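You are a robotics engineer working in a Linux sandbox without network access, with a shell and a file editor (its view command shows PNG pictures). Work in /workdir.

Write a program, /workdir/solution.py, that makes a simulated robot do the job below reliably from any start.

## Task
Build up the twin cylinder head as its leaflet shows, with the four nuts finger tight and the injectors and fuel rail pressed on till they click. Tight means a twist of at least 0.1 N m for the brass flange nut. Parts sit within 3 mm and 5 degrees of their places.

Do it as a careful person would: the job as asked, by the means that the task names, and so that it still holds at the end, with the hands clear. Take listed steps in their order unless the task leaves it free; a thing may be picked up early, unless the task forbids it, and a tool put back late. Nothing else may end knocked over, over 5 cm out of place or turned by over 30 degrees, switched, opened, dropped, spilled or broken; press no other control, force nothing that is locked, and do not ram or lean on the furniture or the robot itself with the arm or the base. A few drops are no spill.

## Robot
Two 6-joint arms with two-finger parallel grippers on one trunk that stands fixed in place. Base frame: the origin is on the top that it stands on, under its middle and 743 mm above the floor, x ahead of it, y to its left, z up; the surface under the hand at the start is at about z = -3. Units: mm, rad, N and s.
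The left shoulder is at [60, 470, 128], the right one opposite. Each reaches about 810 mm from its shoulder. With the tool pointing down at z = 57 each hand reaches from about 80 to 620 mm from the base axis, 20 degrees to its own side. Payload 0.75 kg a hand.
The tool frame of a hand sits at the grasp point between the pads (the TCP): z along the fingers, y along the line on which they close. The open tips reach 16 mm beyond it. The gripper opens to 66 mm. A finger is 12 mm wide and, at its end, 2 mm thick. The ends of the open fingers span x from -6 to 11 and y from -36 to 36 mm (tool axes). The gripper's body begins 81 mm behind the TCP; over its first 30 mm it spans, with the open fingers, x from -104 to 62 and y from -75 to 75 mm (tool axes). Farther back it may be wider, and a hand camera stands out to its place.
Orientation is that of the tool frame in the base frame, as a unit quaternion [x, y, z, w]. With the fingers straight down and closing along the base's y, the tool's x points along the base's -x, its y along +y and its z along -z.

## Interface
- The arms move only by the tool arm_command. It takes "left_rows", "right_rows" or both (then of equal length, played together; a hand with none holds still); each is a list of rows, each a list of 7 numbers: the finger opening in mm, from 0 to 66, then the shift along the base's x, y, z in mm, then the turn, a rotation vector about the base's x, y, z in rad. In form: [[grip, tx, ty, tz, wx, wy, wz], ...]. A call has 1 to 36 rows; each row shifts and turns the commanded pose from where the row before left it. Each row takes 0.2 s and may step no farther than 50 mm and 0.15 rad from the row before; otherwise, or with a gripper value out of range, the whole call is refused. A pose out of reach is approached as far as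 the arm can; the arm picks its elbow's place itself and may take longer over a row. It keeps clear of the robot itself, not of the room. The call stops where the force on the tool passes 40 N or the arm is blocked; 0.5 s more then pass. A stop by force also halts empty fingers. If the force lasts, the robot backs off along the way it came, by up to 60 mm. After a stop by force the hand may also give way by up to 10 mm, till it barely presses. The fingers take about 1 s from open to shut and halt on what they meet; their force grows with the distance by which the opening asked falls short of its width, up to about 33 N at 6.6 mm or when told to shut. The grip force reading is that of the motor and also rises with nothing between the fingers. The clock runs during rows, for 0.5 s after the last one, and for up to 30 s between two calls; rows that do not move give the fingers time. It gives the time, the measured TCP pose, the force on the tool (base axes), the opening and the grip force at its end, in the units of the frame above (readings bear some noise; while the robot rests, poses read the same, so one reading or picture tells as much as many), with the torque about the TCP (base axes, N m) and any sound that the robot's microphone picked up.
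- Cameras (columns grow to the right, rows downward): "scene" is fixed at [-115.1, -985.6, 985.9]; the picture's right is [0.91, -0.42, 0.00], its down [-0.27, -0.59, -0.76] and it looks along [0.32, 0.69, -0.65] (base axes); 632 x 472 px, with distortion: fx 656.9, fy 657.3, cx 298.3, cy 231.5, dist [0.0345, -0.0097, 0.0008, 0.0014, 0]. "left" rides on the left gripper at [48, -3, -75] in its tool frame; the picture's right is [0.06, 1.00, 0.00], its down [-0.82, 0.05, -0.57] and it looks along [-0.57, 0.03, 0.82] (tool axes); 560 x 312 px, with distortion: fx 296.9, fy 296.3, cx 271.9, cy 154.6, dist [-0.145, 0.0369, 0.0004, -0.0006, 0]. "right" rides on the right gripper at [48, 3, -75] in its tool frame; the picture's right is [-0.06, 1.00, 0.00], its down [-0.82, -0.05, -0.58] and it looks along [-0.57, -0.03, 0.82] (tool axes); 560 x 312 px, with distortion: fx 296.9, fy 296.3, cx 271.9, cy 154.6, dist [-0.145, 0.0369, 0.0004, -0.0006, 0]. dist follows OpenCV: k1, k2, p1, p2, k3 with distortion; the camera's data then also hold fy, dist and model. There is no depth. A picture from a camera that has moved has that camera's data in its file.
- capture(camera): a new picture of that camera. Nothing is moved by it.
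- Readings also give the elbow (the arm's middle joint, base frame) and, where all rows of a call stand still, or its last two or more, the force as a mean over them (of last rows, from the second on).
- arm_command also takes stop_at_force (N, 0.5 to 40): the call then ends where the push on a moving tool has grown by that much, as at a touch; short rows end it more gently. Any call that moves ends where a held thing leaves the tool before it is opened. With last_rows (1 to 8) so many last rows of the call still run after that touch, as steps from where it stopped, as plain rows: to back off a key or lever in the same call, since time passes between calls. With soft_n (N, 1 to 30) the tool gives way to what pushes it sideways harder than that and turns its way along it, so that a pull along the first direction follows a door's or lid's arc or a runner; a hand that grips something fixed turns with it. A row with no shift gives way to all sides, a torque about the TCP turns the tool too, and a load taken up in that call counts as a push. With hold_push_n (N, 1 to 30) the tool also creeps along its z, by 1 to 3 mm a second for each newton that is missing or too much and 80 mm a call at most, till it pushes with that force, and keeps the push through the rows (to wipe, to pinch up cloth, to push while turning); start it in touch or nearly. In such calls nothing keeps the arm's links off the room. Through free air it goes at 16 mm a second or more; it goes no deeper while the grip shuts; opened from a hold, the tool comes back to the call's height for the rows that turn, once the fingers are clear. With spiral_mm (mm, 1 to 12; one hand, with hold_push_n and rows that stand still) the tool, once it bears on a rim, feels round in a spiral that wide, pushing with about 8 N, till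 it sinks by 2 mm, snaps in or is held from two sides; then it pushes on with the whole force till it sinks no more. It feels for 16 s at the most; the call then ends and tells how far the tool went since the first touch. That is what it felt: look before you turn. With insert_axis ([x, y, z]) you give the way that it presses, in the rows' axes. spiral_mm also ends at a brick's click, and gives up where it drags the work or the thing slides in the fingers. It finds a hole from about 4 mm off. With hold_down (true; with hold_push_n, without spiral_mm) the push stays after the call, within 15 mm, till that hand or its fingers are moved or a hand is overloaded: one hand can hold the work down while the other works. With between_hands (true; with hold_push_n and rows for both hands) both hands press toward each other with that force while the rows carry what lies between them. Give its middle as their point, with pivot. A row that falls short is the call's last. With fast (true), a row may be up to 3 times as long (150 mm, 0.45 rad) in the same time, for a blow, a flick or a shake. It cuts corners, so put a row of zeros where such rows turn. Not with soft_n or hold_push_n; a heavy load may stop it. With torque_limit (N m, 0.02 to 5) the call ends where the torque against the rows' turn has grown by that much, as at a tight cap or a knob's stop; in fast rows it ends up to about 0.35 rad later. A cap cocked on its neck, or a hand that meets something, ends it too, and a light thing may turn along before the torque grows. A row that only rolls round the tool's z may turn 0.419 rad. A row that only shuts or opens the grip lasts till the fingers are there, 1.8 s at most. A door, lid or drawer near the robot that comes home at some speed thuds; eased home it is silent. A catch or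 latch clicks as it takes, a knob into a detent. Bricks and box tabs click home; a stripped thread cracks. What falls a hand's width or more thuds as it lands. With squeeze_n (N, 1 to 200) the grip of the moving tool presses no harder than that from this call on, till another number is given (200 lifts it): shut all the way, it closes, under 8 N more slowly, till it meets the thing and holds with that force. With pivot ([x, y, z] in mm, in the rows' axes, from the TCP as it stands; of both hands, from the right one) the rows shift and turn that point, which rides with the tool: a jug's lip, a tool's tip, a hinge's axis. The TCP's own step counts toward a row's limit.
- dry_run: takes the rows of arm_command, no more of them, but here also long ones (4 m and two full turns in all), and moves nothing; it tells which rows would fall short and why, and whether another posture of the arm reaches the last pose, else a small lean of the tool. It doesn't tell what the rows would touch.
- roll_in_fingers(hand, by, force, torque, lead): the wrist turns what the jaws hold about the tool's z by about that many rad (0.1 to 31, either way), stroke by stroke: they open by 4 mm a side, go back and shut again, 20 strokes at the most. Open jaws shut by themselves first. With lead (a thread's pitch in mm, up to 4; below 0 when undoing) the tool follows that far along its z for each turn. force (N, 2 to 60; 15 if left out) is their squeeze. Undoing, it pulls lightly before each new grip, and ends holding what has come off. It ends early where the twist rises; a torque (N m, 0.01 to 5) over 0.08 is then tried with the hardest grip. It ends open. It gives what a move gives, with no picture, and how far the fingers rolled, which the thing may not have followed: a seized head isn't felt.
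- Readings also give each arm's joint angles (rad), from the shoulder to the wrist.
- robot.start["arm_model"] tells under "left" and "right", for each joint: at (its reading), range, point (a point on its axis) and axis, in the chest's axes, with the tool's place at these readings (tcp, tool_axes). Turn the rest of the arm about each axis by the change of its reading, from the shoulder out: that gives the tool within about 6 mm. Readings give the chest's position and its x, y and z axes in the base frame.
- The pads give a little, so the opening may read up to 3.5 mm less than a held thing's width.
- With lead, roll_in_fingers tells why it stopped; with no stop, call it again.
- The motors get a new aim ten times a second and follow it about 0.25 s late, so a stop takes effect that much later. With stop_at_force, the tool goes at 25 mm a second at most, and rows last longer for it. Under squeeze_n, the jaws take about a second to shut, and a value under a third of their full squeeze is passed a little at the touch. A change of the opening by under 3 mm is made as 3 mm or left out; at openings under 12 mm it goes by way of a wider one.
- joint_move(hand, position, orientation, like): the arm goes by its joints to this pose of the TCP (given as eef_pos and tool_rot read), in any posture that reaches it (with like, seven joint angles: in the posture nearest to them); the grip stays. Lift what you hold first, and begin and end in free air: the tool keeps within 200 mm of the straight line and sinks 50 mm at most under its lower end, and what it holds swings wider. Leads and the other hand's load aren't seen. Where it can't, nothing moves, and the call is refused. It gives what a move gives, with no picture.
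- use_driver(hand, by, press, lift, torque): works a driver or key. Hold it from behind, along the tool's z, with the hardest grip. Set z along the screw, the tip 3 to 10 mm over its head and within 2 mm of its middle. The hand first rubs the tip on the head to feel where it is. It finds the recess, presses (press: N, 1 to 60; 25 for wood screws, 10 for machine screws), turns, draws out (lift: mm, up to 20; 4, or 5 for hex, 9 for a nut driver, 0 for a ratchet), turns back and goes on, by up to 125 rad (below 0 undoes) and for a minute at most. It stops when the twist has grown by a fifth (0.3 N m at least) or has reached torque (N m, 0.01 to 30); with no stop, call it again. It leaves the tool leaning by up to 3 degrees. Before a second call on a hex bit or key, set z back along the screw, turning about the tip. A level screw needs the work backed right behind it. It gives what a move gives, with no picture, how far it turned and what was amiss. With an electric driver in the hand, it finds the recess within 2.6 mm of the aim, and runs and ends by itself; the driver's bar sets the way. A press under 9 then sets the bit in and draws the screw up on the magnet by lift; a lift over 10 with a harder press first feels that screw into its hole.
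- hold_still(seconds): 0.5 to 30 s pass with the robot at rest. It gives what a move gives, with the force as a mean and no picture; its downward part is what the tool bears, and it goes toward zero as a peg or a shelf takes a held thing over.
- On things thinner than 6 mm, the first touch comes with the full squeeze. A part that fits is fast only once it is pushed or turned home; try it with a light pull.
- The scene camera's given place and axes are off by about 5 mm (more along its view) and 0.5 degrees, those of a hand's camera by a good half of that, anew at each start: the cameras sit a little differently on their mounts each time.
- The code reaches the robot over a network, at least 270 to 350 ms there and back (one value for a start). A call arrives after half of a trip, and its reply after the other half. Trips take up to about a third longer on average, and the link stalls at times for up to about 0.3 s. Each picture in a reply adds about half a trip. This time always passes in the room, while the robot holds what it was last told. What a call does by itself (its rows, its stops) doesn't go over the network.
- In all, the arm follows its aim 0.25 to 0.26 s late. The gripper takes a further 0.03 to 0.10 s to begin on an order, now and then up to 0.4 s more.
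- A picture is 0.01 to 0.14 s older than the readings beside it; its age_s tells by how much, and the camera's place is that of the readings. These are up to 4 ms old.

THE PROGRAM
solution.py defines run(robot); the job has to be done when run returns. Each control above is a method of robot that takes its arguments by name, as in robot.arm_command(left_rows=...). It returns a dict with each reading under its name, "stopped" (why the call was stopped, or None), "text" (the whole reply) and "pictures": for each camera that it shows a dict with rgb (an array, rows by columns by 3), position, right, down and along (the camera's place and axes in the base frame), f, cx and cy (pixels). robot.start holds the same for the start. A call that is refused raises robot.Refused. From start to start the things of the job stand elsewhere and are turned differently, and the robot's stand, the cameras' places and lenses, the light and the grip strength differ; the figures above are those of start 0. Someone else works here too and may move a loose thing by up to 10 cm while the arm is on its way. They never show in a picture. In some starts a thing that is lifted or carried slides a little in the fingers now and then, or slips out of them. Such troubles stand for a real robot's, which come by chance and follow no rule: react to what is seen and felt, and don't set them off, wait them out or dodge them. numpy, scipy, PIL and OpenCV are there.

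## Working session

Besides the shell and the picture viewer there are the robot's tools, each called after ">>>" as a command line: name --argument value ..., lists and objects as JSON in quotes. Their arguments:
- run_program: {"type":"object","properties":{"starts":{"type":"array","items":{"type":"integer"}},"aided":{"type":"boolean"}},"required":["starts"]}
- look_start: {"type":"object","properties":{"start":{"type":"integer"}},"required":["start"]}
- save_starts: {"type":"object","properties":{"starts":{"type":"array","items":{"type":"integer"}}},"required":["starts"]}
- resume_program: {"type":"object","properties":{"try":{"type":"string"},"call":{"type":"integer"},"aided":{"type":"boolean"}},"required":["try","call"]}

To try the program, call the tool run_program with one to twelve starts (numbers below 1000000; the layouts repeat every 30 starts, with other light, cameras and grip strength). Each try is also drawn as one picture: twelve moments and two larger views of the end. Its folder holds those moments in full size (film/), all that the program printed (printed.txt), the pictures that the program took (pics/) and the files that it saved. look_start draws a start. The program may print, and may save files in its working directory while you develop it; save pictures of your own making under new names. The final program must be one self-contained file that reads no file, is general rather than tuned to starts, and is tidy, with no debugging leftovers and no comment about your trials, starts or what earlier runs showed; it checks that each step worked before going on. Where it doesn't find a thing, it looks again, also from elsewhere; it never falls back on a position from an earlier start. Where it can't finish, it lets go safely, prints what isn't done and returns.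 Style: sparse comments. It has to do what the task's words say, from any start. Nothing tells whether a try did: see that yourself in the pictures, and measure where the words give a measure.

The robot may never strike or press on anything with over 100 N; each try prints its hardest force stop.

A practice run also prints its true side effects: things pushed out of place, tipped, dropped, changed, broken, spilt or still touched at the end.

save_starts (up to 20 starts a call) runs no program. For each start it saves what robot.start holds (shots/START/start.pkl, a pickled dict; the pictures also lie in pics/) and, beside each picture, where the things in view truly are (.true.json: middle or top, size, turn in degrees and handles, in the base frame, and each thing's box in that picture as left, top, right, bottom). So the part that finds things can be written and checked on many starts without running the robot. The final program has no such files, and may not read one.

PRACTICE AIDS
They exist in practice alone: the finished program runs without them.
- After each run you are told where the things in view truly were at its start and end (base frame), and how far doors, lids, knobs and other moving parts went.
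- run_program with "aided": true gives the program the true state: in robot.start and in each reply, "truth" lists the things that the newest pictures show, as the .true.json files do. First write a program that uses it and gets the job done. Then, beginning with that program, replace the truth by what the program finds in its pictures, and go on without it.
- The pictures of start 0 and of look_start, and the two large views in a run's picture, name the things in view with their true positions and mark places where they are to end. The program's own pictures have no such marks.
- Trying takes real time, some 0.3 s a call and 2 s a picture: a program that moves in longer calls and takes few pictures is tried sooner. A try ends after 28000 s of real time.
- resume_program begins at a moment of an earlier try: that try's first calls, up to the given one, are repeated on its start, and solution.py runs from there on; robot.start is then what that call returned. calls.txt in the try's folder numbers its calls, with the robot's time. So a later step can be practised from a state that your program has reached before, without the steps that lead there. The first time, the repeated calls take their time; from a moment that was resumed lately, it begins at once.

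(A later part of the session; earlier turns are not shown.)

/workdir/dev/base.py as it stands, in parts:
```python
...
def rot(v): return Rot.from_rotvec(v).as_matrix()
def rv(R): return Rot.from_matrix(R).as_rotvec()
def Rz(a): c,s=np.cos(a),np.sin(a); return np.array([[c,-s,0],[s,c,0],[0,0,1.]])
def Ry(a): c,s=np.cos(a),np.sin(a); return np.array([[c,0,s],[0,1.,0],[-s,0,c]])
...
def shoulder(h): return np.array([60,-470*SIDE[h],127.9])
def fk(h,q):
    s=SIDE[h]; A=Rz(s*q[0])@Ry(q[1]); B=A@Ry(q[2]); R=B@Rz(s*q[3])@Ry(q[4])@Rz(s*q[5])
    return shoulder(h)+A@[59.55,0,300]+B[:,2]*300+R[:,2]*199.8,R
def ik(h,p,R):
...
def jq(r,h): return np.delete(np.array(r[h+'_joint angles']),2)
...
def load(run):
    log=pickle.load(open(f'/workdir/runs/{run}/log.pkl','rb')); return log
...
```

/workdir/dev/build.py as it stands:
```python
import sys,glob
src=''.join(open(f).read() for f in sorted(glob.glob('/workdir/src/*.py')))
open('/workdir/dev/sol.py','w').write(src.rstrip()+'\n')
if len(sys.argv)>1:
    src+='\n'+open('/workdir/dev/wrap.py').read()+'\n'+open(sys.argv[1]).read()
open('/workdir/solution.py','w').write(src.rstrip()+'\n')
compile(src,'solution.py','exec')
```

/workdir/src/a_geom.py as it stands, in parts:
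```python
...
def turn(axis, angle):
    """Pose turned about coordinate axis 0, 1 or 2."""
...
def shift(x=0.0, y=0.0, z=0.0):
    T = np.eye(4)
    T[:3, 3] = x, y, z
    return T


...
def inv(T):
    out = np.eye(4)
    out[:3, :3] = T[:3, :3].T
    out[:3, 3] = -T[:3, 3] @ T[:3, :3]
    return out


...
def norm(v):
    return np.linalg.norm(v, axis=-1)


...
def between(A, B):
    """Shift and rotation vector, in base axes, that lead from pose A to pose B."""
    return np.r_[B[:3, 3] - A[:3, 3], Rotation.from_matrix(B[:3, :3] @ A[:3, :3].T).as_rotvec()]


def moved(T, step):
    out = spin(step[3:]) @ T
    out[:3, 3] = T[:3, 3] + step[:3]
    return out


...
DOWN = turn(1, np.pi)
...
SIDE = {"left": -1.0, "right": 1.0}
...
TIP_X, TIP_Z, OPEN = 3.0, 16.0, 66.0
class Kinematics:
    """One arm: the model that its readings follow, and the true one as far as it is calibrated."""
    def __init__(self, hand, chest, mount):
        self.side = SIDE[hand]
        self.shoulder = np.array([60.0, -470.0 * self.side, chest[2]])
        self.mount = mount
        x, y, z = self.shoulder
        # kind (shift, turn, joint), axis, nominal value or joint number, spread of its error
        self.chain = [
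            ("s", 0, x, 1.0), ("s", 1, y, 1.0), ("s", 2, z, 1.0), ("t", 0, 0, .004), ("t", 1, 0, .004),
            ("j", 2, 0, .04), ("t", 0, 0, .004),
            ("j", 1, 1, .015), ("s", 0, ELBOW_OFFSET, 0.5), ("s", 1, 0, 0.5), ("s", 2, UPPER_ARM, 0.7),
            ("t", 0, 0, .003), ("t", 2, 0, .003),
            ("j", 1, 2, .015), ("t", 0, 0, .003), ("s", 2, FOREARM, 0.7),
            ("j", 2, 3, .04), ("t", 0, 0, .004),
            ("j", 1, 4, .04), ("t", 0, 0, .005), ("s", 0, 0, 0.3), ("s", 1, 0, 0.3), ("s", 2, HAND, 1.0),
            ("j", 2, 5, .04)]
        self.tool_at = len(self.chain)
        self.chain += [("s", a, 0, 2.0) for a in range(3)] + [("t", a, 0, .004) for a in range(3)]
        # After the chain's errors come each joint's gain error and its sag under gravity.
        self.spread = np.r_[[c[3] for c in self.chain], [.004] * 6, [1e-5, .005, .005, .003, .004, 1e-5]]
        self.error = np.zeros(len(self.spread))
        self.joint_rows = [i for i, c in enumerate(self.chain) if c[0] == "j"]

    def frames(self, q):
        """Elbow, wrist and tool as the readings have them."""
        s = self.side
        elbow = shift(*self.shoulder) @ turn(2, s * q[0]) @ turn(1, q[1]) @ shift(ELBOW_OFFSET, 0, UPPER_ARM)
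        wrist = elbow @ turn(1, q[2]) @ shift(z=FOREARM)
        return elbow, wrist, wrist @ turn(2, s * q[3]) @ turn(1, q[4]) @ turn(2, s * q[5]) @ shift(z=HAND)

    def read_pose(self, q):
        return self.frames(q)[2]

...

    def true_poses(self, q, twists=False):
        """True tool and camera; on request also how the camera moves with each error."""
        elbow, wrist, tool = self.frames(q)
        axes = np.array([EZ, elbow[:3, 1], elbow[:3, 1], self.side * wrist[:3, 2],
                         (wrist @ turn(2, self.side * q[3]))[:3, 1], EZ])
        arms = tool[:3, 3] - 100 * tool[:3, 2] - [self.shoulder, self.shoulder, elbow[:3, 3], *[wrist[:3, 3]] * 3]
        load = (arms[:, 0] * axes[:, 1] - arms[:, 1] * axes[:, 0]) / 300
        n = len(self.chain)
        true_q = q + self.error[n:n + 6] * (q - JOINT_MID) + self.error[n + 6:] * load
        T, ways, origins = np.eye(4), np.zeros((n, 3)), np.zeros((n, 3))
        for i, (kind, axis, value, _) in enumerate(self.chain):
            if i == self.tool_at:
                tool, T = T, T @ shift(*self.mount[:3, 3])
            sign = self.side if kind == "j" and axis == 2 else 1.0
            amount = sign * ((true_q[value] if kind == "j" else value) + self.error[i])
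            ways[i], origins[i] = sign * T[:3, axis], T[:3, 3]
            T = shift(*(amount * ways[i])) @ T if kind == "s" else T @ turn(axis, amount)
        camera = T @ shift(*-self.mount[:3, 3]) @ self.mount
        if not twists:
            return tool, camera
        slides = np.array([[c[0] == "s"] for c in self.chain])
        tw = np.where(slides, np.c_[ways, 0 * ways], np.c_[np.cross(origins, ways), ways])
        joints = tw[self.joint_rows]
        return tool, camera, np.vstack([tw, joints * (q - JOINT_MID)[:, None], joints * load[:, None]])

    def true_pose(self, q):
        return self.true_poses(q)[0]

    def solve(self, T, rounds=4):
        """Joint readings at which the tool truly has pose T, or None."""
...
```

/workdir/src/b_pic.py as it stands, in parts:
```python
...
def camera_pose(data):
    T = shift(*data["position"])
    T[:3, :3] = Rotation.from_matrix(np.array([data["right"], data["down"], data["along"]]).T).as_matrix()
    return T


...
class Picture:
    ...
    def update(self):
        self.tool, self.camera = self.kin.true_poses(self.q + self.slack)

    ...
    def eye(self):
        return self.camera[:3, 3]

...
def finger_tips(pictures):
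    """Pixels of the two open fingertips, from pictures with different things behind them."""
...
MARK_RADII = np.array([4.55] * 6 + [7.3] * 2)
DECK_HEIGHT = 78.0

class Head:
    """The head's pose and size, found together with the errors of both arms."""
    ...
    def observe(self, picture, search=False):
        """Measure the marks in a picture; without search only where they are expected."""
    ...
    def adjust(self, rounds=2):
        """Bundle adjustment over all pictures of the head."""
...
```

View /workdir/v/a.png

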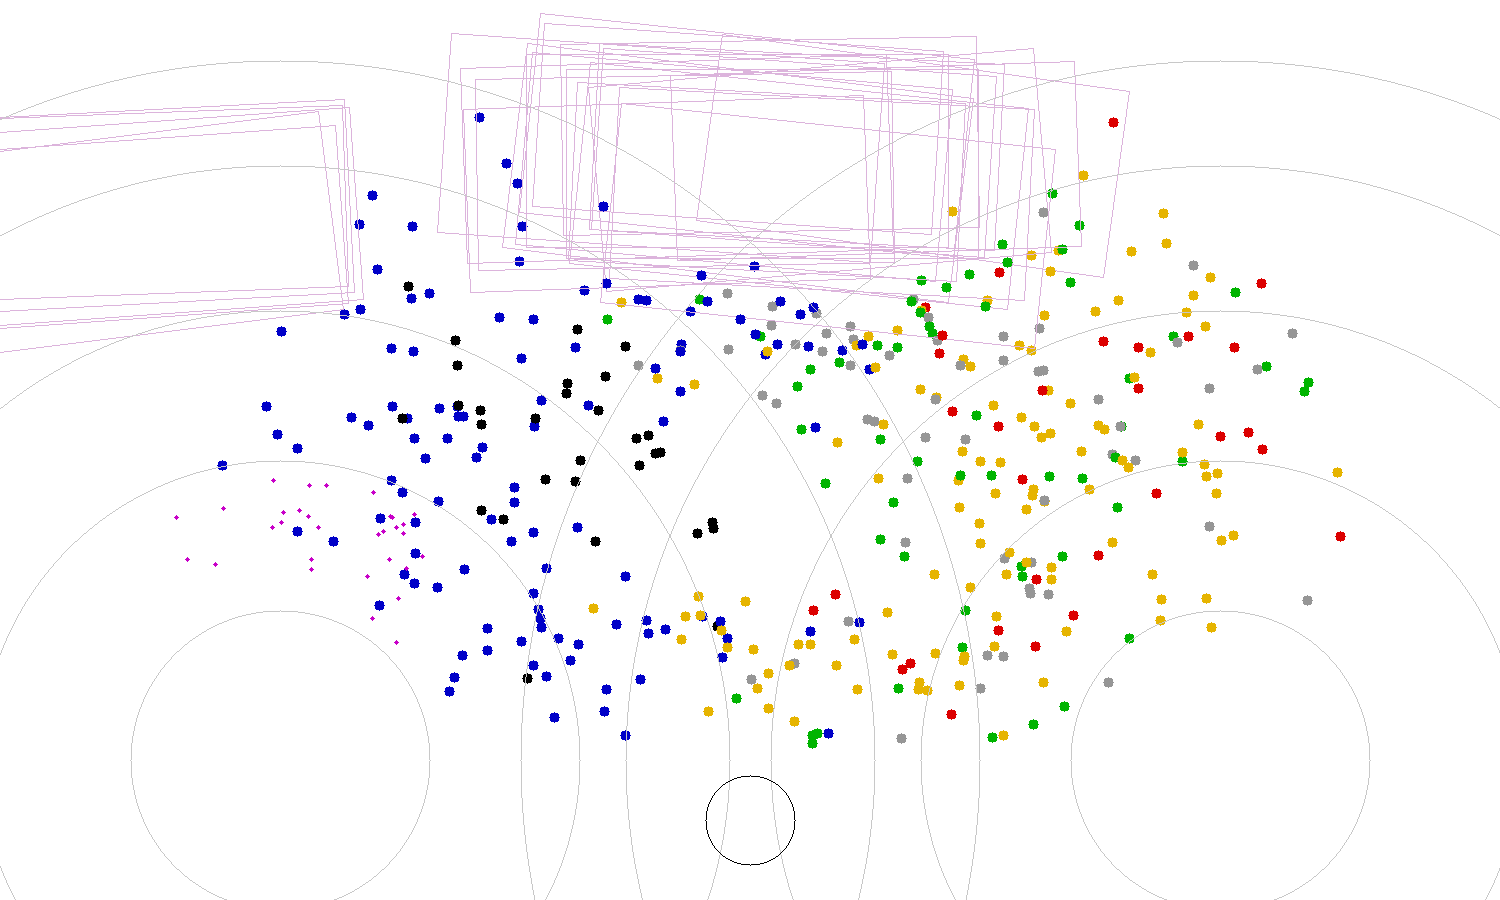

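```bash
cd /workdir && sed -i 's/^DECK_HEIGHT = 78.0/DECK_HEIGHT = 80.0/' src/b_pic.py && cat > src/c_arm.py <<'E'
# ---------------------------------------------------------------- moving an arm

JOINT_STIFFNESS = np.array([43, 265, 227, 10, 37, 10]) * 1e3  # N mm per rad
ENCODER_STEP = 1.53e-3


class Setback(Exception):
    """A step didn't work."""


class Arm:
    def __init__(self, robot, hand):
        self.robot, self.hand = robot, hand
        start = robot.start
        tool = shift(*start[hand + "_eef_pos"])
        tool[:3, :3] = Rotation.from_quat(start[hand + "_tool_rot"]).as_matrix()
        self.kin = Kinematics(hand, start["chest position"], inv(tool) @ camera_pose(start["pictures"][hand]))
        self.note(start)
        self.aim = self.q.copy()  # the joint angles that the motors are pulling toward
        self.grip = OPEN

    def note(self, reply):
        self.q = np.delete(reply[self.hand + "_joint angles"], 2)
        self.gap = reply[self.hand + "_finger_gap"]
        self.reply = reply
        return reply

    @property
    def pose(self):
        return self.kin.true_pose(self.q)

    def friction(self, q):
        """How far each joint trails its aim."""
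        reach = norm(self.kin.frames(q)[1][:2, 3] - self.kin.shoulder[:2])
        return np.array([2.5, 4.5 + 0.039 * reach, 9.5, 4.5, 5, 2.5]) * 1e-3

    def send(self, aims, grip=None, **options):
        """Play these aims of the motors, one a row."""
        self.grip = self.grip if grip is None else float(np.clip(grip, 0, OPEN))
        rows, last = [], self.kin.read_pose(self.aim)
        for aim in aims:
            pose = self.kin.read_pose(aim)
            step = between(last, pose)
            pieces = int(max(norm(step[:3]) / 49, norm(step[3:]) / 0.148)) + 1
            rows += [[self.grip, *(step / pieces).tolist()]] * pieces
            last = pose
        for i in range(0, len(rows), 36):
            reply = self.note(self.robot.arm_command(**{self.hand + "_rows": rows[i:i + 36]}, **options))
            if reply["stopped"]:
                self.aim = self.q.copy()
                return reply
        self.aim = aims[-1].copy()
        return reply

    def follow(self, path, grip=None, free=True, **options):
        """Go through these joint readings, leading each joint by its friction."""
        aims, at, way = [], self.q.copy(), np.zeros(6)
        start, turned = self.q.copy(), self.q.copy()
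        for q in path:
            moves = np.abs(q - at) > 0.6 * ENCODER_STEP
            turned = np.where(moves & (np.sign(q - at) != way), at, turned)
            way = np.where(moves, np.sign(q - at), way)
            if not aims and len(path) > 1:
                aims.append(np.where(way, at + way * self.friction(at), self.aim))
            at = np.where(moves | (np.sign(q - at) == way), q, at)
            aims.append(np.where(way, at + way * self.friction(q), self.aim))
        reply = self.send(aims, grip, **options)
        if free and not reply["stopped"]:
            slid = way * (self.q - turned) > 1.5 * ENCODER_STEP
            self.aim = np.where(slid, self.q + way * self.friction(self.q), self.aim)
            stuck = (way != 0) & (self.q == start) & (len(path) == 1)
            self.aim = np.where(stuck, self.q + way * self.friction(self.q), self.aim)
        return reply

    def line(self, goal, stride=30.0, start=None):
        """Joint readings along a straight line to a true pose, or None where it leaves the reach."""
        start = self.pose if start is None else start
        step = between(start, goal)
        count = int(max(norm(step[:3]), 300 * norm(step[3:])) / stride) + 1
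        path = [self.kin.solve(moved(start, step * (i + 1) / count)) for i in range(count)]
        return None if any(q is None for q in path) else path

    def swing(self, goal, start=None, pace=1.0):
        """Joint readings along an even turn of all joints."""
        start = self.q if start is None else start
        poses = [self.kin.read_pose(q) for q in np.linspace(start, goal, 5)]
        steps = np.array([between(a, b) for a, b in zip(poses, poses[1:])])
        count = int(4 * max(norm(steps[:, :3]).max() / 44, norm(steps[:, 3:]).max() / 0.14) / pace) + 1
        return list(np.linspace(start, goal, count + 1)[1:])

    def settle(self, goal, within=0.5):
        """Creep up to a true pose in free air."""
        q = self.kin.solve(goal)
        for _ in range(4):
            miss = between(self.pose, goal)
            if q is None or max(norm(miss[:3]), 80 * norm(miss[3:])) < within or np.abs(q - self.q).max() < 1e-3:
                break
            self.follow([q])

    def set_grip(self, grip, **options):
        return self.send([self.aim], grip, **options)

    def look(self):
        return Picture(self.robot.capture(camera=self.hand)["pictures"][self.hand], self.kin, self.gap)

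    def posture(self, point, roll=0.0, lean=0.0, sway=0.0):
        """Tool pointing down at a point, leaned away from the shoulder and sideways, and rolled."""
        way = point[:2] - self.kin.shoulder[:2]
        return (shift(*point) @ turn(2, np.arctan2(way[1], way[0])) @ turn(1, -lean) @ turn(0, sway) @ DOWN
                @ turn(2, self.kin.side * roll))

    def around(self, heading, reach, z):
        """A point by its place round the shoulder; headings count toward the other arm."""
        return np.r_[self.kin.shoulder[:2] + reach * np.array([np.cos(heading), self.kin.side * np.sin(heading)]), z]

    def view(self, posture, distance, slant=0.36):
        """Draw a posture back till its point lies in the clear part of the hand's picture."""
        return posture @ shift(*-(self.kin.mount[:3, 3] + distance * np.array([-np.sin(slant), 0, np.cos(slant)])))


E
cat > dev/wrap.py <<'E'
import pickle, time, traceback, sys, os
np.set_printoptions(precision=2,suppress=True,linewidth=200)
_dev=open('dev.txt','w')
LOG=[]; TRUTH={}; T0=time.time(); NOW=[0]
def D(*a):
    print(f'[{len(LOG)-1} t={NOW[0]:.0f} r={time.time()-T0:.0f}]',*[round(float(x),2) if isinstance(x,(float,np.floating)) else x for x in a],file=_dev,flush=True)
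def TAG(tag,**k): LOG[-1][3].update(tag=tag,**k)
class Proxy:
    def __init__(s,robot):
        s._r=robot; s.start=robot.start; s.Refused=robot.Refused; s.truth=robot.start.get('truth')
        LOG.append(('start',{},s.pack(robot.start),{}))
    def pack(s,r):
        r=dict(r); r['pictures']={c:{**p,'rgb':cv2.imencode('.png',p['rgb'][...,::-1])[1]} for c,p in r.get('pictures',{}).items()}; return r
    def __getattr__(s,n):
        def f(**k):
            r=getattr(s._r,n)(**k)
            LOG.append((n,k,s.pack(r),{})); NOW[0]=r.get('t',NOW[0]); s.truth=r.get('truth')
            ex={a:b for a,b in r.items() if not a.startswith(('left_','right_','chest','left joints','right joints')) and a not in('t','text','truth','pictures','taken','stops so far') and b is not None}
            if ex: D('  !',n,ex)
            return r
        return f
def guarded(fn,robot):
    try: fn(Proxy(robot))
    except Exception: D(traceback.format_exc()); print(traceback.format_exc()[-400:])
    D('end cpu',time.process_time())
    pickle.dump(LOG,open('log.pkl','wb'))
E
cat > dev/e1.py <<'E'
SURVEY=[(1.2,560,.55),(0.8,570,.6),(0.35,570,.6),(-0.1,560,.55),(-0.3,390,.5),(0.25,390,.5),(0.8,390,.5),(1.33,390,.5),(1.45,260,.15),(0.6,260,.15),(-0.25,260,.15)]
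VIEWS=[(2.9,.6,.25),(1.5,.3,-.3),(1.5,.7,.3),(0,.5,0),(0,-.1,.3),(0,0.1,-.3),(-1.5,.2,.2),(-1.5,.7,-.2)]
def main(robot):
    arms=[Arm(robot,h) for h in SIDE]; head=Head(); pics={}
    def go(a,T):
        q=a.kin.solve(T)
        if q is None: D('unreach'); return False
        a.follow(a.swing(q)+[q]); D(a.hand,'miss',(a.q-q)*1e3,between(T,a.pose)[:3]); return True
    park=lambda a,roll: go(a,a.posture(a.around(0.2,280,330),roll,.2))
    for a in arms: pics[a]=[Picture(robot.start['pictures'][a.hand],a.kin)]
    park(arms[1],1.5)
    for a in arms:
        for h,r,l in (SURVEY if a is arms[0] else SURVEY[::-1]):
            if go(a,a.posture(a.around(h,r,330),2.85,l)): pics[a].append(a.look()); TAG('survey')
        head.tips[a.kin]=(pics[a][0],finger_tips(pics[a]))
        D([len(p.marks) if head.observe(p,True) else 0 for p in pics[a]])
        if head.state is None: D('NO HEAD'); park(a,0); continue
        head.adjust(4); D(head.state)
        c=head.at(-10)[:3,3]
        go(a,a.posture(a.around(1.0,400,330),2.85,.3))
        for roll,lean,sway in VIEWS:
            for extra in np.arange(0,.8,.1):
                P=a.posture(c,roll*.95,lean+extra,sway)
                for d in range(170,330,10):
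                    T=a.view(P,d)
                    if T[2,3]>190: break
                if a.kin.solve(T) is not None: break
            if go(a,T):
                p=a.look(); TAG('cal'); pics[a].append(p)
                ok=head.observe(p,True); D(roll,lean+extra,d,len(p.marks))
                if ok: head.adjust(2)
        for i in range(2):
            T=shift(0,0,[15,-4][i])@a.pose; a.follow(a.line(T,5) or [a.q]); D('line',between(T,a.pose)[:3]); a.settle(T); D('settle',between(T,a.pose)[:3])
        go(a,a.posture(a.around(1.0,400,330),-1,.3)); park(a,0)
        for p in pics[a]: head.observe(p)
        head.adjust(3); D(head.state,head.bench,a.kin.error[a.kin.joint_rows]*57.3)
def run(robot): guarded(main,robot)
E
python3 dev/build.py dev/e1.py
```

```text
(no output)
```

>>> run_program --starts '[0,1]' --aided true

```text
start 0: the program ran to its end; ended at 182 s after 105 calls; force stops 0; side effects: none; picture: runs/009_start0/film.png
truly, at the start (base frame, mm): shimmed tappet middle [328.0, 348.0, 9.0], turned -4.0 degrees; shimmed tappet middle [476.0, 69.0, 9.0], turned 150.0 degrees; shimmed tappet middle [204.0, 48.0, 9.0], turned 57.0 degrees; shimmed tappet middle [554.0, -4.0, 9.0], turned 99.0 degrees; camshaft middle [310.0, 269.0, 18.0], turned 177.0 degrees; cam bearing cap middle [432.0, -459.0, 6.0], turned 152.0 degrees; cam bearing cap middle [507.0, -66.0, 6.0], turned 95.0 degrees; brass flange nut middle [369.0, -331.0, 3.0], turned -41.0 degrees; brass flange nut middle [415.0, -243.0, 3.0], turned -48.0 degrees; brass flange nut middle [340.0, -208.0, 3.0], turned 121.0 degrees; brass flange nut middle [394.0, -284.0, 3.0], turned -56.0 degrees; port injector middle [83.0, -242.0, 6.0], turned -38.0 degrees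; fuel rail middle [513.0, -175.0, 7.0], turned -32.0 degrees; long lead boot middle [293.0, 432.0, 7.0], turned 1.0 degrees; long lead boot middle [335.0, 441.0, 7.0], turned 1.0 degrees; long lead boot middle [251.0, 439.0, 7.0], turned 1.0 degrees
truly, at the end (base frame, mm): shimmed tappet middle [328.0, 348.0, 9.0], turned -4.0 degrees; shimmed tappet middle [476.0, 69.0, 9.0], turned 150.0 degrees; shimmed tappet middle [204.0, 48.0, 9.0], turned 57.0 degrees; camshaft middle [310.0, 269.0, 18.0], turned 177.0 degrees; cam bearing cap middle [432.0, -459.0, 6.0], turned 152.0 degrees; cam bearing cap middle [507.0, -66.0, 6.0], turned 95.0 degrees; brass flange nut middle [369.0, -331.0, 3.0], turned -41.0 degrees; brass flange nut middle [415.0, -243.0, 3.0], turned -48.0 degrees; brass flange nut middle [340.0, -208.0, 3.0], turned 121.0 degrees; brass flange nut middle [394.0, -284.0, 3.0], turned -56.0 degrees; port injector middle [251.0, -73.0, 6.0], turned -22.0 degrees; port injector middle [83.0, -242.0, 6.0], turned -38.0 degrees; fuel rail middle [513.0, -175.0, 7.0], turned -32.0 degrees; long lead boot middle [335.0, 441.0, 7.0], turned 1.0 degrees; long lead boot middle [293.0, 432.0, 7.0], turned 1.0 degrees; long lead boot middle [251.0, 439.0, 7.0], turned 1.0 degrees

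start 1: the program ran to its end; ended at 190 s after 105 calls; force stops 0; side effects: none; picture: runs/009_start1/film.png
truly, at the start (base frame, mm): shimmed tappet middle [527.0, 321.0, 3.0], turned -158.0 degrees; shimmed tappet middle [200.0, 104.0, 3.0], turned -23.0 degrees; shimmed tappet middle [414.0, 484.0, 3.0], turned -172.0 degrees; shimmed tappet middle [473.0, 175.0, 3.0], turned -23.0 degrees; camshaft middle [396.0, 269.0, 28.0], turned 173.0 degrees; cam bearing cap middle [455.0, 112.0, 0.0], turned -152.0 degrees; cam bearing cap middle [262.0, -254.0, 0.0], turned -16.0 degrees; brass flange nut middle [313.0, -209.0, -3.0], turned 27.0 degrees; brass flange nut middle [359.0, -230.0, -3.0], turned -28.0 degrees; brass flange nut middle [246.0, -184.0, -3.0], turned -65.0 degrees; brass flange nut middle [109.0, 42.0, -3.0], turned 35.0 degrees; port injector middle [359.0, -167.0, 0.0], turned -104.0 degrees; port injector middle [484.0, -10.0, 0.0], turned 106.0 degrees; fuel rail middle [265.0, -348.0, 1.0], turned -12.0 degrees; cylinder head leaflet middle [647.0, 12.0, 133.0], turned -97.0 degrees
truly, at the end (base frame, mm): shimmed tappet middle [527.0, 321.0, 3.0], turned -158.0 degrees; shimmed tappet middle [200.0, 104.0, 3.0], turned -23.0 degrees; shimmed tappet middle [473.0, 175.0, 3.0], turned -23.0 degrees; camshaft middle [396.0, 269.0, 28.0], turned 173.0 degrees; cam bearing cap middle [455.0, 112.0, 0.0], turned -152.0 degrees; cam bearing cap middle [262.0, -254.0, 0.0], turned -16.0 degrees; brass flange nut middle [313.0, -209.0, -3.0], turned 27.0 degrees; brass flange nut middle [359.0, -230.0, -3.0], turned -28.0 degrees; brass flange nut middle [246.0, -184.0, -3.0], turned -65.0 degrees; brass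 flange nut middle [109.0, 42.0, -3.0], turned 35.0 degrees; port injector middle [359.0, -167.0, 0.0], turned -104.0 degrees; port injector middle [484.0, -10.0, 0.0], turned 106.0 degrees; fuel rail middle [265.0, -348.0, 1.0], turned -12.0 degrees; long lead boot middle [323.0, 534.0, 1.0], turned -7.0 degrees; long lead boot middle [365.0, 537.0, 1.0], turned -7.0 degrees
```

```bash
cd /workdir; ls runs; cat runs/*_start0/dev.txt
```

```text
002_start1
004_start25
006_start12
006_start20
006_start42
007_start12
008_start12
008_start72
009_start0
009_start1
[1 t=3 r=1] right miss [  8.     3.86 -12.49 -12.    13.04   1.  ] [-0.48 -0.24  2.46]
[2 t=7 r=3] left miss [  8.    59.54 -86.8  -23.    65.66   4.  ] [ 1.51 -3.67 -7.91]
[4 t=10 r=4] left miss [ -4.    17.03 -31.92 -17.    18.29   2.  ] [5.23 2.7  0.55]
[6 t=13 r=6] left miss [-3.    1.03 -0.92 -3.   -1.71  4.  ] [ 1.28  1.98 -0.04]
[8 t=16 r=7] left miss [ -3.     7.54 -16.8    2.    13.66  -2.  ] [-0.25  1.26  0.65]
[10 t=19 r=9] left miss [ -0.    -7.47 -17.33  -9.     9.21   2.  ] [-1.88  1.24  8.74]
[12 t=22 r=10] left miss [ 1.    1.53 10.67  7.   -9.79 -2.  ] [ 0.44 -1.91 -3.79]
[14 t=24 r=12] left miss [ -1.    -5.47 -12.33  -3.    11.21   2.  ] [-0.59  1.99  5.82]
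[16 t=27 r=13] left miss [ 7.    8.53  1.67  3.   -2.79  5.  ] [-2.75 -2.74 -3.72]
[18 t=30 r=14] left miss [  0.    -1.1  -17.26 -10.    14.76  -2.  ] [1.77 1.71 5.24]
[20 t=33 r=16] left miss [-1.    2.9   6.74  9.   -8.24  5.  ] [ 0.41 -2.11 -2.62]
[22 t=36 r=17] left miss [-12.    -1.1  -17.26  -3.     7.76 -12.  ] [-1.03  3.56  5.45]
[23 t=36 r=18] [0, 8, 4, 0, 0, 0, 0, 0, 5, 0, 0, 0]
[23 t=36 r=18] [379.76 -39.56  72.71   0.04   0.95]
[24 t=40 r=20] left miss [  0.91  15.73  10.19   5.79 -12.48   6.76] [ 1.12 -4.56 -9.11]
[26 t=52 r=24] left miss [  5.31  -6.34  26.33 -20.69  -6.3   12.42] [-2.05  3.79 -5.14]
[27 t=52 r=24] 2.9 0.7 230 6
[29 t=62 r=28] left miss [-10.91  45.78 -72.07  25.81  64.52  11.69] [ 2.04 -1.53 -1.38]
[30 t=62 r=28] 1.5 0.3 220 5
[31 t=65 r=30] left miss [ 10.07 -12.49   5.85 -13.64   8.01 -10.67] [-2.84  1.8   4.79]
[32 t=65 r=30] 1.5 0.7 280 7
[33 t=70 r=32] left miss [-15.21  21.1  -40.9   38.24  38.36 -17.56] [ 3.05 -2.67  2.29]
[34 t=70 r=32] 0 0.5 250 5
[35 t=72 r=33] left miss [ 4.81  7.37 20.4   0.65 24.95 -6.29] [ -5.08   6.13 -11.08]
[36 t=72 r=34] 0 0.2 220 5
[37 t=75 r=35] left miss [ -5.01   6.22 -28.5   11.06  12.67  29.3 ] [ 2.03 -1.35  6.29]
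[38 t=75 r=35] 0 0.2 230 6
[39 t=79 r=37] left miss [ 1.78 14.13  0.85 -0.34 25.89 -9.75] [-2.81  3.36 -9.13]
[40 t=79 r=37] -1.5 0.2 210 5
[41 t=82 r=38] left miss [ -5.17 -10.47   1.26  17.99   9.68   2.46] [-1.69  0.89  5.24]
[42 t=82 r=39] -1.5 0.7 270 5
[43 t=85 r=40] line [2.25 0.33 1.55]
[47 t=89 r=41] settle [ 0.97 -0.04  1.32]
[48 t=90 r=42] line [-0.93  0.02 -2.34]
[52 t=94 r=44] settle [-0.97  0.13 -2.1 ]
[53 t=97 r=45] left miss [  5.32  16.8  -39.09 -11.12  18.56   1.47] [ 2.   -2.99  5.57]
[54 t=101 r=46] left miss [  6.88   2.77 -12.55 -11.08  18.02   1.82] [-1.64  0.6   2.57]
[54 t=101 r=46] [378.29 -39.99  73.72   0.03   0.95] -2.24 [-0.    0.26 -0.06 -2.37 -0.96 -1.68]
[55 t=105 r=48] right miss [  7.    21.9  -19.26 -23.    24.76   2.  ] [ 0.75 -2.94 -0.35]
[57 t=108 r=50] right miss [  4.    -8.1    5.74 -17.     3.76   9.  ] [-1.13 -3.57  0.21]
[59 t=111 r=51] right miss [11.    0.9  -3.26 -5.   -4.24 16.  ] [-1.72  1.55  0.92]
[61 t=114 r=53] right miss [-4.    3.53 10.67 -0.   -5.79 14.  ] [ 1.66  0.2  -4.96]
[63 t=116 r=54] right miss [-4.   -1.47 -8.33  3.    7.21 14.  ] [ 0.21 -1.19  3.1 ]
[65 t=119 r=55] right miss [-2.    4.53  3.67 -3.   -2.79  9.  ] [ 1.32 -1.07 -2.92]
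[67 t=122 r=57] right miss [-7.   -5.47 -1.33 12.    0.21 -5.  ] [-1.08 -0.09  2.64]
[69 t=125 r=58] right miss [  4.     7.54  25.2  -12.   -14.34   9.  ] [  2.72  -0.4  -12.22]
[71 t=128 r=59] right miss [  3.     6.03 -16.92   9.     5.29   0.  ] [-0.22  3.63  2.51]
[73 t=131 r=61] right miss [  1.     1.03 -17.92  -7.    -0.71  -3.  ] [1.3  0.18 6.44]
[75 t=134 r=62] right miss [  4.    16.54 -44.8    3.    11.66   4.  ] [-1.54  3.9   6.28]
[76 t=134 r=63] [4, 0, 0, 0, 5, 4, 0, 0, 0, 0, 0, 8]
[76 t=134 r=63] [368.57 -47.87  73.12   0.01   0.95]
[77 t=137 r=64] right miss [ -2.3   -6.81 -19.38  -0.49  21.4   -0.68] [-1.14 -3.6   8.1 ]
[78 t=139 r=65] right miss [-5.58 -6.34 18.46 12.69 -6.29 -5.2 ] [-1.28 -3.   -2.9 ]
[79 t=139 r=65] 2.9 0.6 220 6
[80 t=143 r=67] right miss [ -7.91  13.11 -20.23  22.41  13.42 -33.05] [ 0.44  1.66 -1.44]
[81 t=143 r=67] 1.5 0.3 240 7
[82 t=146 r=68] right miss [-12.14  -5.29  -5.56  16.44  17.85  -2.81] [ 0.58 -1.32  4.52]
[83 t=146 r=69] 1.5 0.7 250 7
[84 t=150 r=70] right miss [-11.65  10.94 -16.96  29.91  29.92 -36.32] [-0.19 -0.34 -0.54]
[85 t=150 r=71] 0 0.5 250 5
[86 t=153 r=72] right miss [-1.01 10.61  7.62  7.85 -9.57  4.19] [ 0.42  1.86 -7.1 ]
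[87 t=153 r=72] 0 -0.1 220 6
[88 t=156 r=73] right miss [  6.   -10.85   5.81 -15.    -1.94 -18.94] [-0.43 -0.99  4.25]
[89 t=156 r=74] 0 0.1 220 6
[90 t=160 r=75] right miss [ -7.48  28.41 -18.73  20.28  43.41  17.68] [-2.42 -1.56 -7.85]
[91 t=160 r=76] -1.5 0.2 220 4
[92 t=163 r=77] right miss [  2.17  -7.11 -34.15 -30.3   12.02 -15.92] [ 5.67  3.64 17.26]
[93 t=163 r=77] -1.5 0.7 250 6
[94 t=166 r=78] line [-0.83  0.71  0.28]
[98 t=170 r=80] settle [-1.27  0.28 -1.35]
[99 t=171 r=80] line [ 1.49 -1.18  0.45]
[103 t=176 r=82] settle [-0.08 -0.78 -1.29]
[104 t=178 r=83] right miss [  6.25  16.44 -22.94 -11.91   8.27  12.98] [2.05 3.41 0.8 ]
[105 t=182 r=84] right miss [  1.11   6.66 -16.86 -17.47  19.82  -7.16] [-0.23 -3.24  2.83]
[105 t=182 r=85] [368.92 -47.19  72.71   0.02   0.95] -3.32 [-0.41  0.29  0.32  0.09  0.15 -4.03]
[105 t=182 r=85] end cpu 2.6
```

```bash
cd /workdir && cat > dev/lag.py <<'E'
import sys; sys.path.insert(0,'/workdir/dev')
from base import *
L=load(sys.argv[1]); a,b=int(sys.argv[2]),int(sys.argv[3])
st=L[0][2]; cmd={h:fk(h,jq(st,h)) for h in SIDE}; t=0
for i,(n,k,r,_) in enumerate(L):
    if n!='arm_command': continue
    for h in SIDE:
        if h+'_rows' in k:
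            p,R=cmd[h]; rows=np.array(k[h+'_rows'])
            for x in rows: p=p+x[1:4]; R=rot(x[4:])@R
            cmd[h]=(p,R); q=ik(h,p,R)
            if a<=i<=b: print(i,h,len(rows),round(r['t']-t,1),'pos-cmd',np.round(r[h+'_eef_pos']-p,1),'q-cmd',None if q is None else np.round((jq(r,h)-q)*1e3,1),'moved',np.round((jq(r,h)-jq(st,h))*1e3))
    st=r; t=r['t']
E
python3 dev/lag.py 009_start0 0 54
```

```text
1 right 12 3.1 pos-cmd [2.5 1.  1.6] q-cmd [ 10.5  17.7 -22.  -12.   18.   -1.5] moved [-673. -513.  358.  -12.  -52.  621.]
2 left 15 3.9 pos-cmd [0.8 2.5 1.2] q-cmd [  5.5  37.3 -77.3 -23.   70.7   1.5] moved [ 309.  221. -468.  -23. -279. 1957.]
4 left 8 3.0 pos-cmd [  4.8  -5.3 -16.5] q-cmd [  9.7  75.2 -86.1 -24.6  70.9  11.2] moved [-412.  -48.   84.    6. -121.   -2.]
6 left 8 2.9 pos-cmd [  7.5  -2.5 -17.4] q-cmd [ 10.   72.  -79.7 -29.9  65.8  17.1] moved [-449.  -16.   31.   14.  -20.    2.]
8 left 9 3.1 pos-cmd [-0.4 -0.4  2.7] q-cmd [ 10.4  39.4 -84.9 -28.8  72.4  12.5] moved [-450.   12.  -45.    5.   89.   -6.]
10 left 7 2.8 pos-cmd [ 4.9  1.2 -2.1] q-cmd [ 17.6  42.6 -51.2 -33.1  49.2  20. ] moved [-197. -653.  839.  -11. -156.    4.]
12 left 7 2.7 pos-cmd [-0.7  2.2  7.6] q-cmd [ 10.    8.4 -37.  -33.   39.4  20.1] moved [551.   9.  28.  16. -19.  -4.]
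14 left 7 2.7 pos-cmd [ 3.2 -0.2 -6.1] q-cmd [  6.6  33.1 -28.4 -25.8  40.9  13.9] moved [548.  -7. -23. -10.  21.   4.]
16 left 7 2.8 pos-cmd [-0.7  2.8  9.7] q-cmd [ 15.4   5.2 -40.8 -32.8  47.5  26.8] moved [538.  14.  14.   6. -14.   3.]
18 left 6 2.7 pos-cmd [ 0.6 -3.6  5.1] q-cmd [ 21.9  34.3 -46.6 -28.4  40.4  15.8] moved [ 113. -194.   72.  -13.  461.   -7.]
20 left 9 3.1 pos-cmd [-1.7  0.8  8.9] q-cmd [ 21.1  11.7 -41.2 -26.8  42.1  12.5] moved [-851.    4.   24.   19.  -23.    7.]
22 left 9 3.2 pos-cmd [2.7 1.8 1.5] q-cmd [ 12.9  35.7 -37.9 -22.6  40.3   8.3] moved [-861.   -4.  -24.  -12.   16.  -17.]
24 left 14 4.4 pos-cmd [-1.2  3.4  2.8] q-cmd [  9.7  12.7 -29.6 -25.9  47.7  17.3] moved [1262.  369. -305.   48. -176.   49.]
25 left 36 8.1 pos-cmd [-1.   1.4  6.7] q-cmd [ -6.5   6.7 -43.   36.9  56.2 -31.9] moved [  206.   195.   179.  -450.  -522. -4299.]
26 left 13 3.4 pos-cmd [-1.3  2.5  7.3] q-cmd [  9.4  -1.  -27.3  -9.   56.7  15.8] moved [   59.    35.   110.  -143.  -250. -1468.]
28 left 36 8.5 pos-cmd [-2.   2.3  2.1] q-cmd [  3.9 -25.3  35.6 -11.3 -22.6   1.6] moved [-370.  319. -635.  904.  639. 3925.]
29 left 3 1.5 pos-cmd [-1.8  1.7  1.8] q-cmd [  5.5 -21.3  26.3 -17.5 -16.6   2.1] moved [-21.  14. -28.  52.  24. 222.]
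31 left 10 3.4 pos-cmd [ -0.8   0.6 -10. ] q-cmd [  9.   19.3   4.6 -19.   13.3  12.8] moved [  583.  -424.   770. -1099.  -541.  1047.]
33 left 14 4.3 pos-cmd [ -1.2   0.5 -13.6] q-cmd [-10.1  22.6   8.2  30.5   6.  -26. ] moved [ -457.   -10.   -89.   780.    19. -2312.]
35 left 6 2.6 pos-cmd [-1.1  2.9  2.4] q-cmd [ -7.  -22.7  28.2  18.8 -16.7 -16.3] moved [ 215.  459. -688. -375.  625.  227.]
37 left 7 2.8 pos-cmd [  0.9  -0.8 -17.3] q-cmd [-5.9 33.8  1.5 16.1 11.   4. ] moved [-402.  -14.  -47.  677.    6. -386.]
39 left 14 4.2 pos-cmd [-0.1  2.9  2. ] q-cmd [ -9.5  33.2 -71.4  20.4  70.6 -12. ] moved [  280.   153.  -237.  -559.    80. -1189.]
41 left 9 3.2 pos-cmd [  0.    0.1 -10.1] q-cmd [ -5.4  36.7 -34.6 -23.1  65.   23.8] moved [-405. -633. 1101.  814. -848. -752.]
43 left 5 2.4 pos-cmd [  0.4   0.9 -14.7] q-cmd [ -7.1  38.6 -23.5 -17.   56.5  14. ] moved [ -2.  -9. -45. -32.  41.  35.]
44 left 1 1.1 pos-cmd [ 3.   1.2 -9.7] q-cmd [-12.4  38.2 -39.4 -22.3  66.3  14.3] moved [ 0. -2. 10. 11. -1.  2.]
45 left 1 1.0 pos-cmd [  0.5   2.3 -15.3] q-cmd [-11.9  37.9 -23.1  -9.6  62.6  14.8] moved [ 2.  0. -5.  0. -4.  0.]
46 left 1 1.1 pos-cmd [ 3.5 -0.1 -8. ] q-cmd [-11.7  38.2 -39.3  -5.7  57.    9.2] moved [ 0.  0.  5.  0.  5. -5.]
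47 left 1 1.0 pos-cmd [  0.1   2.5 -14.8] q-cmd [-11.8  36.8 -22.   -9.2  63.6  10.8] moved [ 0. -1. -4. -7. -5.  1.]
48 left 1 1.1 pos-cmd [-0.5  3.   7.7] q-cmd [-11.6   0.4 -33.2 -12.6  58.7  16.1] moved [  0.   3.  18.  14. -15. -14.]
49 left 1 1.0 pos-cmd [-0.8  3.9  2.6] q-cmd [-11.3   4.4 -24.8 -14.3  57.7  12.3] moved [  0.   4. -18. -19.  13.   6.]
50 left 1 1.1 pos-cmd [  3.2   1.  -10.4] q-cmd [-11.   40.7 -40.3 -23.1  64.5  20. ] moved [  1.  -2.  13.  12. -12.   1.]
51 left 1 1.0 pos-cmd [  0.5   1.1 -14. ] q-cmd [ -6.1  38.8 -28.  -22.8  56.4  24. ] moved [ 0. -2. -9.  0.  5.  4.]
52 left 1 1.2 pos-cmd [ 1.  -0.9 -9.2] q-cmd [ -6.3  36.6 -35.7 -14.1  58.   16.9] moved [ -1.  -2.  17.   9. -10.  -7.]
53 left 9 2.7 pos-cmd [ 4.7 -3.2 -8.4] q-cmd [-21.1  46.  -34.4  32.9  38.1 -18.3] moved [ 310.  -80. -471. -597.  785. 1103.]
54 left 15 3.8 pos-cmd [ 5.6 -0.5  3.3] q-cmd [-20.1  22.8 -30.7  25.   12.1 -23.1] moved [-799. -339.  344.   -2.  110. 1000.]
```

```bash
cd /workdir && cat > dev/fric.py <<'E'
import sys; sys.path.insert(0,'/workdir/dev')
from base import *
from scipy.optimize import least_squares
def ik2(h,p,R):
    s=SIDE[h]; w=np.array(p)-R[:,2]*199.8-shoulder(h)
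    a=np.arctan2(w[1],w[0]); r=np.hypot(w[0],w[1]); L=np.hypot(59.55,300); g=np.arctan2(59.55,300)
    c=np.clip((r*r+w[2]**2-L*L-300**2)/(2*L*300),-1,1)
    e=np.arccos(c); q2=np.arctan2(r,w[2])-np.arctan2(300*np.sin(e),L+300*c)-g; q3=e+g
    M=(Rz(a)@Ry(q2+q3)).T@R
    return np.array([s*a,q2,q3,s*np.arctan2(M[1,2],M[0,2]),np.arccos(np.clip(M[2,2],-1,1)),s*np.arctan2(M[2,1],-M[2,0])])
def loads(h,q):
    s=SIDE[h]; A=Ry(q[1]); B=A@Ry(q[2]); C=B@Rz(s*q[3]); R=C@Ry(q[4])
    e=A@[59.55,0,300]; w=e+B[:,2]*300; g=w+R[:,2]*100
    t=lambda ax,arm: arm[0]*ax[1]-arm[1]*ax[0]
    return np.array([0,(g[0]+.6*w[0]+.9*e[0])/900,(g[0]+.6*w[0]-1.6*e[0])/480,t(s*B[:,2],g-w)/100,t(C[:,1],g-w)/100,0])
for run in sys.argv[1:]:
  L=load(run)
  for h in SIDE:
    st=L[0][2]; p0,R0=fk(h,jq(st,h)); dp=np.zeros(3); dR=np.eye(3); data=[]; qp=jq(st,h)
    for i,(n,k,r,_) in enumerate(L):
        if n=='arm_command' and h+'_rows' in k:
            if r['stopped'] or any('reach' in a for a in r): break
            path=[ik2(h,p0+dp,dR@R0)]
            for x in np.array(k[h+'_rows']): dp=dp+x[1:4]; dR=rot(x[4:])@dR; path.append(ik2(h,p0+dp,dR@R0))
            path=np.array(path); q=jq(r,h); d=np.sign(q-qp)*(np.abs(q-qp)>.004)
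            d*=((path*d).max(0)-path[-1]*d<.001)
            data.append((dp,dR,q,d,loads(h,q),len(path)-1)); qp=q
    if len(data)<15: continue
    Dd=np.array([x[3] for x in data]); G=np.array([x[4] for x in data]); N=np.array([x[5] for x in data])
    def full(x):
        e=np.array([q-ik2(h,p0+dp+x[:3],dR@rot(x[3:6]/1e3)@R0) for dp,dR,q,*_ in data])*1e3
        return (e+Dd*(x[6:12]+x[12:18]*np.abs(G))-x[18:24]*G)*np.abs(Dd)
    f=least_squares(lambda x:np.r_[full(x).ravel(),x*.03],np.zeros(24),loss='soft_l1'); x=f.x; E=full(x)
    np.set_printoptions(precision=1)
    print(run,h,len(data),'p0',p0+x[:3],'off',x[:6],'R0',rv(rot(x[3:6]/1e3)@R0@DOWN.T)*1e3,'\n   d',x[6:12],'dG',x[12:18],'sag',x[18:24],'rms',np.sqrt((E**2).sum(0)/np.abs(Dd).sum(0)),'short',(E*Dd)[N<3].sum(0)/np.maximum(1,np.abs(Dd)[N<3].sum(0)))
E
python3 dev/fric.py 009_start0 009_start1 006_start12 006_start20 006_start42
```

```text
009_start0 left 34 p0 [328.5 133.2 274. ] off [ -0.7   1.8   9.2 -20.2 -14.7  -0.9] R0 [-8.9 -5.8 -2.9] 
   d [2.7 7.2 6.3 0.8 2.9 2.8] dG [ 0.  12.2  1.   2.4  0.   0. ] sag [-0.  24.3  5.7 12.6  1.8  0. ] rms [2.1 2.3 3.5 3.2 3.2 4.1] short [ 0.   0.   0.4 -0.2  1.   4.8]
009_start0 right 33 p0 [ 315.8 -158.9  273. ] off [ -1.5  -0.7   7.2  13.4 -12.8   1.9] R0 [ 4.6 -5.6  2.9] 
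   d [ 2.1 11.2 -4.1  1.4  2.9  5.2] dG [ 0.   6.5 11.4 -3.6  0.8  0. ] sag [-0.  25.4  3.6 13.1  5.8  0. ] rms [2.1 2.5 3.8 2.9 2.8 4.1] short [ 1.3  0.6  1.  -0.8 -1.   3.9]
009_start1 left 34 p0 [324.8 141.5 264.1] off [ -0.3   1.5   6.7 -14.9 -12.   -1.5] R0 [-2.1 -1.8 -1.5] 
   d [ 2.7 10.2 46.4  0.   7.5  0.5] dG [  0.    8.  -36.4   6.2 -16.4  -0. ] sag [-0.  24.7  2.7 10.5 14.6  0. ] rms [2.6 4.  5.2 3.5 4.8 4. ] short [ 1.   2.4  2.2  1.5  0.6 -0.5]
009_start1 right 33 p0 [276.8 -88.1 304.2] off [ -1.3  -2.6   8.2  19.4 -11.   -1.6] R0 [ 9.5 -3.2  1.2] 
   d [  3.3   2.2 -18.1  -0.3   3.8   0.6] dG [ 0.  16.8 23.  20.4 -2.8 -0. ] sag [ 0.  26.7  5.1 -0.3  8.   0. ] rms [3.6 3.5 6.9 4.6 4.7 5.8] short [ 2.8 -0.7  0.3  1.2 -0.9 -0.9]
006_start12 left 105 p0 [324.8 133.  278. ] off [ -4.5   3.6   9.5 -15.3 -13.8   0.5] R0 [-8.4 -5.8  1. ] 
   d [ 2.3 13.2 24.3  2.9  3.8  3.6] dG [ -0.    7.7 -17.3 -11.9  -0.7  -0. ] sag [ 0.  28.7  0.5 18.7 -1.2  0. ] rms [3.2 4.5 5.3 3.  3.8 3.7] short [-0.3  0.7 -0.   0.  -0.3  0.4]
006_start12 right 103 p0 [ 314.  -159.4  276.3] off [ -2.    1.5   7.   16.7 -13.3   1.9] R0 [10.7 -5.8  4.3] 
   d [  3.   13.2 -22.3   1.2   5.2   3.9] dG [  0.    6.4  30.4   2.4 -17.4   0. ] sag [ 0.  19.8 13.9  9.3 10.3  0. ] rms [3.1 7.4 7.3 3.5 3.9 3.7] short [-0.1  0.9 -0.1  0.  -0.1 -0. ]
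006_start20 left 105 p0 [324.3 135.6 272.3] off [ -4.5   2.2   9.1 -16.5 -13.1  -0.4] R0 [-5.2 -4.1 -0.4] 
   d [ 3.5 20.1 38.9  1.5  5.   3.6] dG [  0.   -0.9 -31.5  -0.7  -3.8   0. ] sag [-0.  25.9  3.1 10.  -2.2  0. ] rms [2.7 4.  4.6 3.1 3.9 3.2] short [-0.1  0.8  0.   0.   0.  -0.1]
006_start20 right 103 p0 [ 320.2 -144.8  271. ] off [ -2.2   1.9   7.7  19.4 -14.3  -0.1] R0 [11.  -5.   0.3] 
   d [  2.9   3.6 -46.5   2.    5.    2.2] dG [-0.  17.6 55.7 -0.8 -6.7  0. ] sag [ 0.  19.8 12.8  7.3 16.2  0. ] rms [3.  5.6 6.1 2.9 3.9 3.1] short [ 0.1 -0.2  0.2  0.   0.2 -0. ]
006_start42 left 105 p0 [323.2 134.5 277. ] off [ -5.6   1.8   8.7 -17.3 -10.3  -0.9] R0 [-7.2  0.2 -1.4] 
   d [ 3.   7.1 62.1  0.6  5.   3.7] dG [  0.   17.6 -55.7  11.  -17.7   0. ] sag [ 0.  29.5 -1.2 -1.1  5.4  0. ] rms [2.7 5.2 7.4 2.9 5.4 3.7] short [-0.2  1.7 -0.1  0.   0.3 -0.3]
006_start42 right 103 p0 [ 325.7 -136.2  274.6] off [ -0.8   2.1   6.7  19.7 -12.8  -2.3] R0 [10.1 -5.  -0.3] 
   d [  2.1   1.2 -95.3   1.3   4.7   3.4] dG [  0.   19.  105.6   6.9  -7.4   0. ] sag [-0.  15.4 18.1  6.9 29.6  0. ] rms [ 3.9  7.9 10.9  3.   5.3  5.6] short [-0.6  3.2  0.2  0.   0.1  0.3]
```

```bash
cd /workdir && python3 - <<'E'
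import re
p='src/a_geom.py'; s=open(p).read()
a=s.index('    def true_poses('); b=s.index('        n = len(self.chain)\n')
s=s[:a]+'''    def loads(self, q):
        """Each joint's load under gravity, near 1 with the arm stretched out."""
        elbow, wrist, tool = self.frames(np.r_[0, q[1:]])
        e, w = elbow[0, 3] - self.shoulder[0], wrist[0, 3] - self.shoulder[0]
        g = w + 100 * tool[0, 2]
        pull = np.array([-tool[1, 2], tool[0, 2], 0])
        return np.array([0, (g + .6 * w + .9 * e) / 900, (g + .6 * w - 1.6 * e) / 480, self.side * wrist[:3, 2] @ pull,
                         (wrist @ turn(2, self.side * q[3]))[:3, 1] @ pull, 0])

    def true_poses(self, q, twists=False):
        """True tool and camera; on request also how the camera moves with each error."""
'''+s[b:]
s=s.replace('self.error[n + 6:] * load\n','self.error[n + 6:] * self.loads(q)\n').replace('[1e-5, .005, .005, .003, .004, 1e-5]','[1e-5, .006, .005, .001, .0015, 1e-5]')
open(p,'w').write(s)
p='src/c_arm.py'; s=open(p).read()
s=s.replace('''ENCODER_STEP =''','''JOINT_SAG = np.array([0, 25, 4, 10, 4, 0]) * 1e-3
ENCODER_STEP =''')
s=s.replace('''        reach = norm(self.kin.frames(q)[1][:2, 3] - self.kin.shoulder[:2])
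        return np.array([2.5, 4.5 + 0.039 * reach, 9.5, 4.5, 5, 2.5]) * 1e-3
''','''        return np.array([2.5, 5 + 14 * self.kin.loads(q)[1], 8, 3, 4, 2.5]) * 1e-3

    def command(self, aim):
        return self.kin.read_pose(aim - JOINT_SAG * self.kin.loads(aim))
''').replace("[], self.kin.read_pose(self.aim)","[], self.command(self.aim)").replace("pose = self.kin.read_pose(aim)\n","pose = self.command(aim)\n")
s=s.replace("                self.aim = self.q.copy()\n","                self.aim = self.q + JOINT_SAG * self.kin.loads(self.q)\n")
s=s.replace("# the joint angles that the motors are pulling toward","# where the joints would rest without friction")
s=s.replace("        return list(np.linspace(start, goal, count + 1)[1:])","        shares = np.r_[np.arange(1, count), count - 0.25, count, count] / count\n        return [start + share * (goal - start) for share in shares]")
open(p,'w').write(s)
E
cat > dev/e2.py <<'E'
def main(robot):
    arms=[Arm(robot,h) for h in SIDE]; rng=np.random.default_rng(1)
    def go(a,T):
        q=a.kin.solve(T)
        if q is None: D('unreach'); return False
        a.follow(a.swing(q)); D(a.hand,'miss',(a.q-q)*1e3,between(T,a.pose)[:3]); return True
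    for a in arms:
        for r,l,roll in ((250,0,0),(430,0,2.5),(350,.5,-2),(500,.3,1)):
            T=a.posture(a.around(.7,r,300),roll,l)
            go(a,T)
            for dz in (-10,-3,3,10):
                T=shift(0,0,dz)@T; a.follow(a.line(T,5) or [a.q]); D('line',between(T,a.pose)[:3],(a.q-a.kin.solve(T))*1e3)
            a.settle(T); D('settle',between(T,a.pose)[:3])
def run(robot): guarded(main,robot)
E
python3 dev/build.py dev/e2.py
```

```text
(no output)
```

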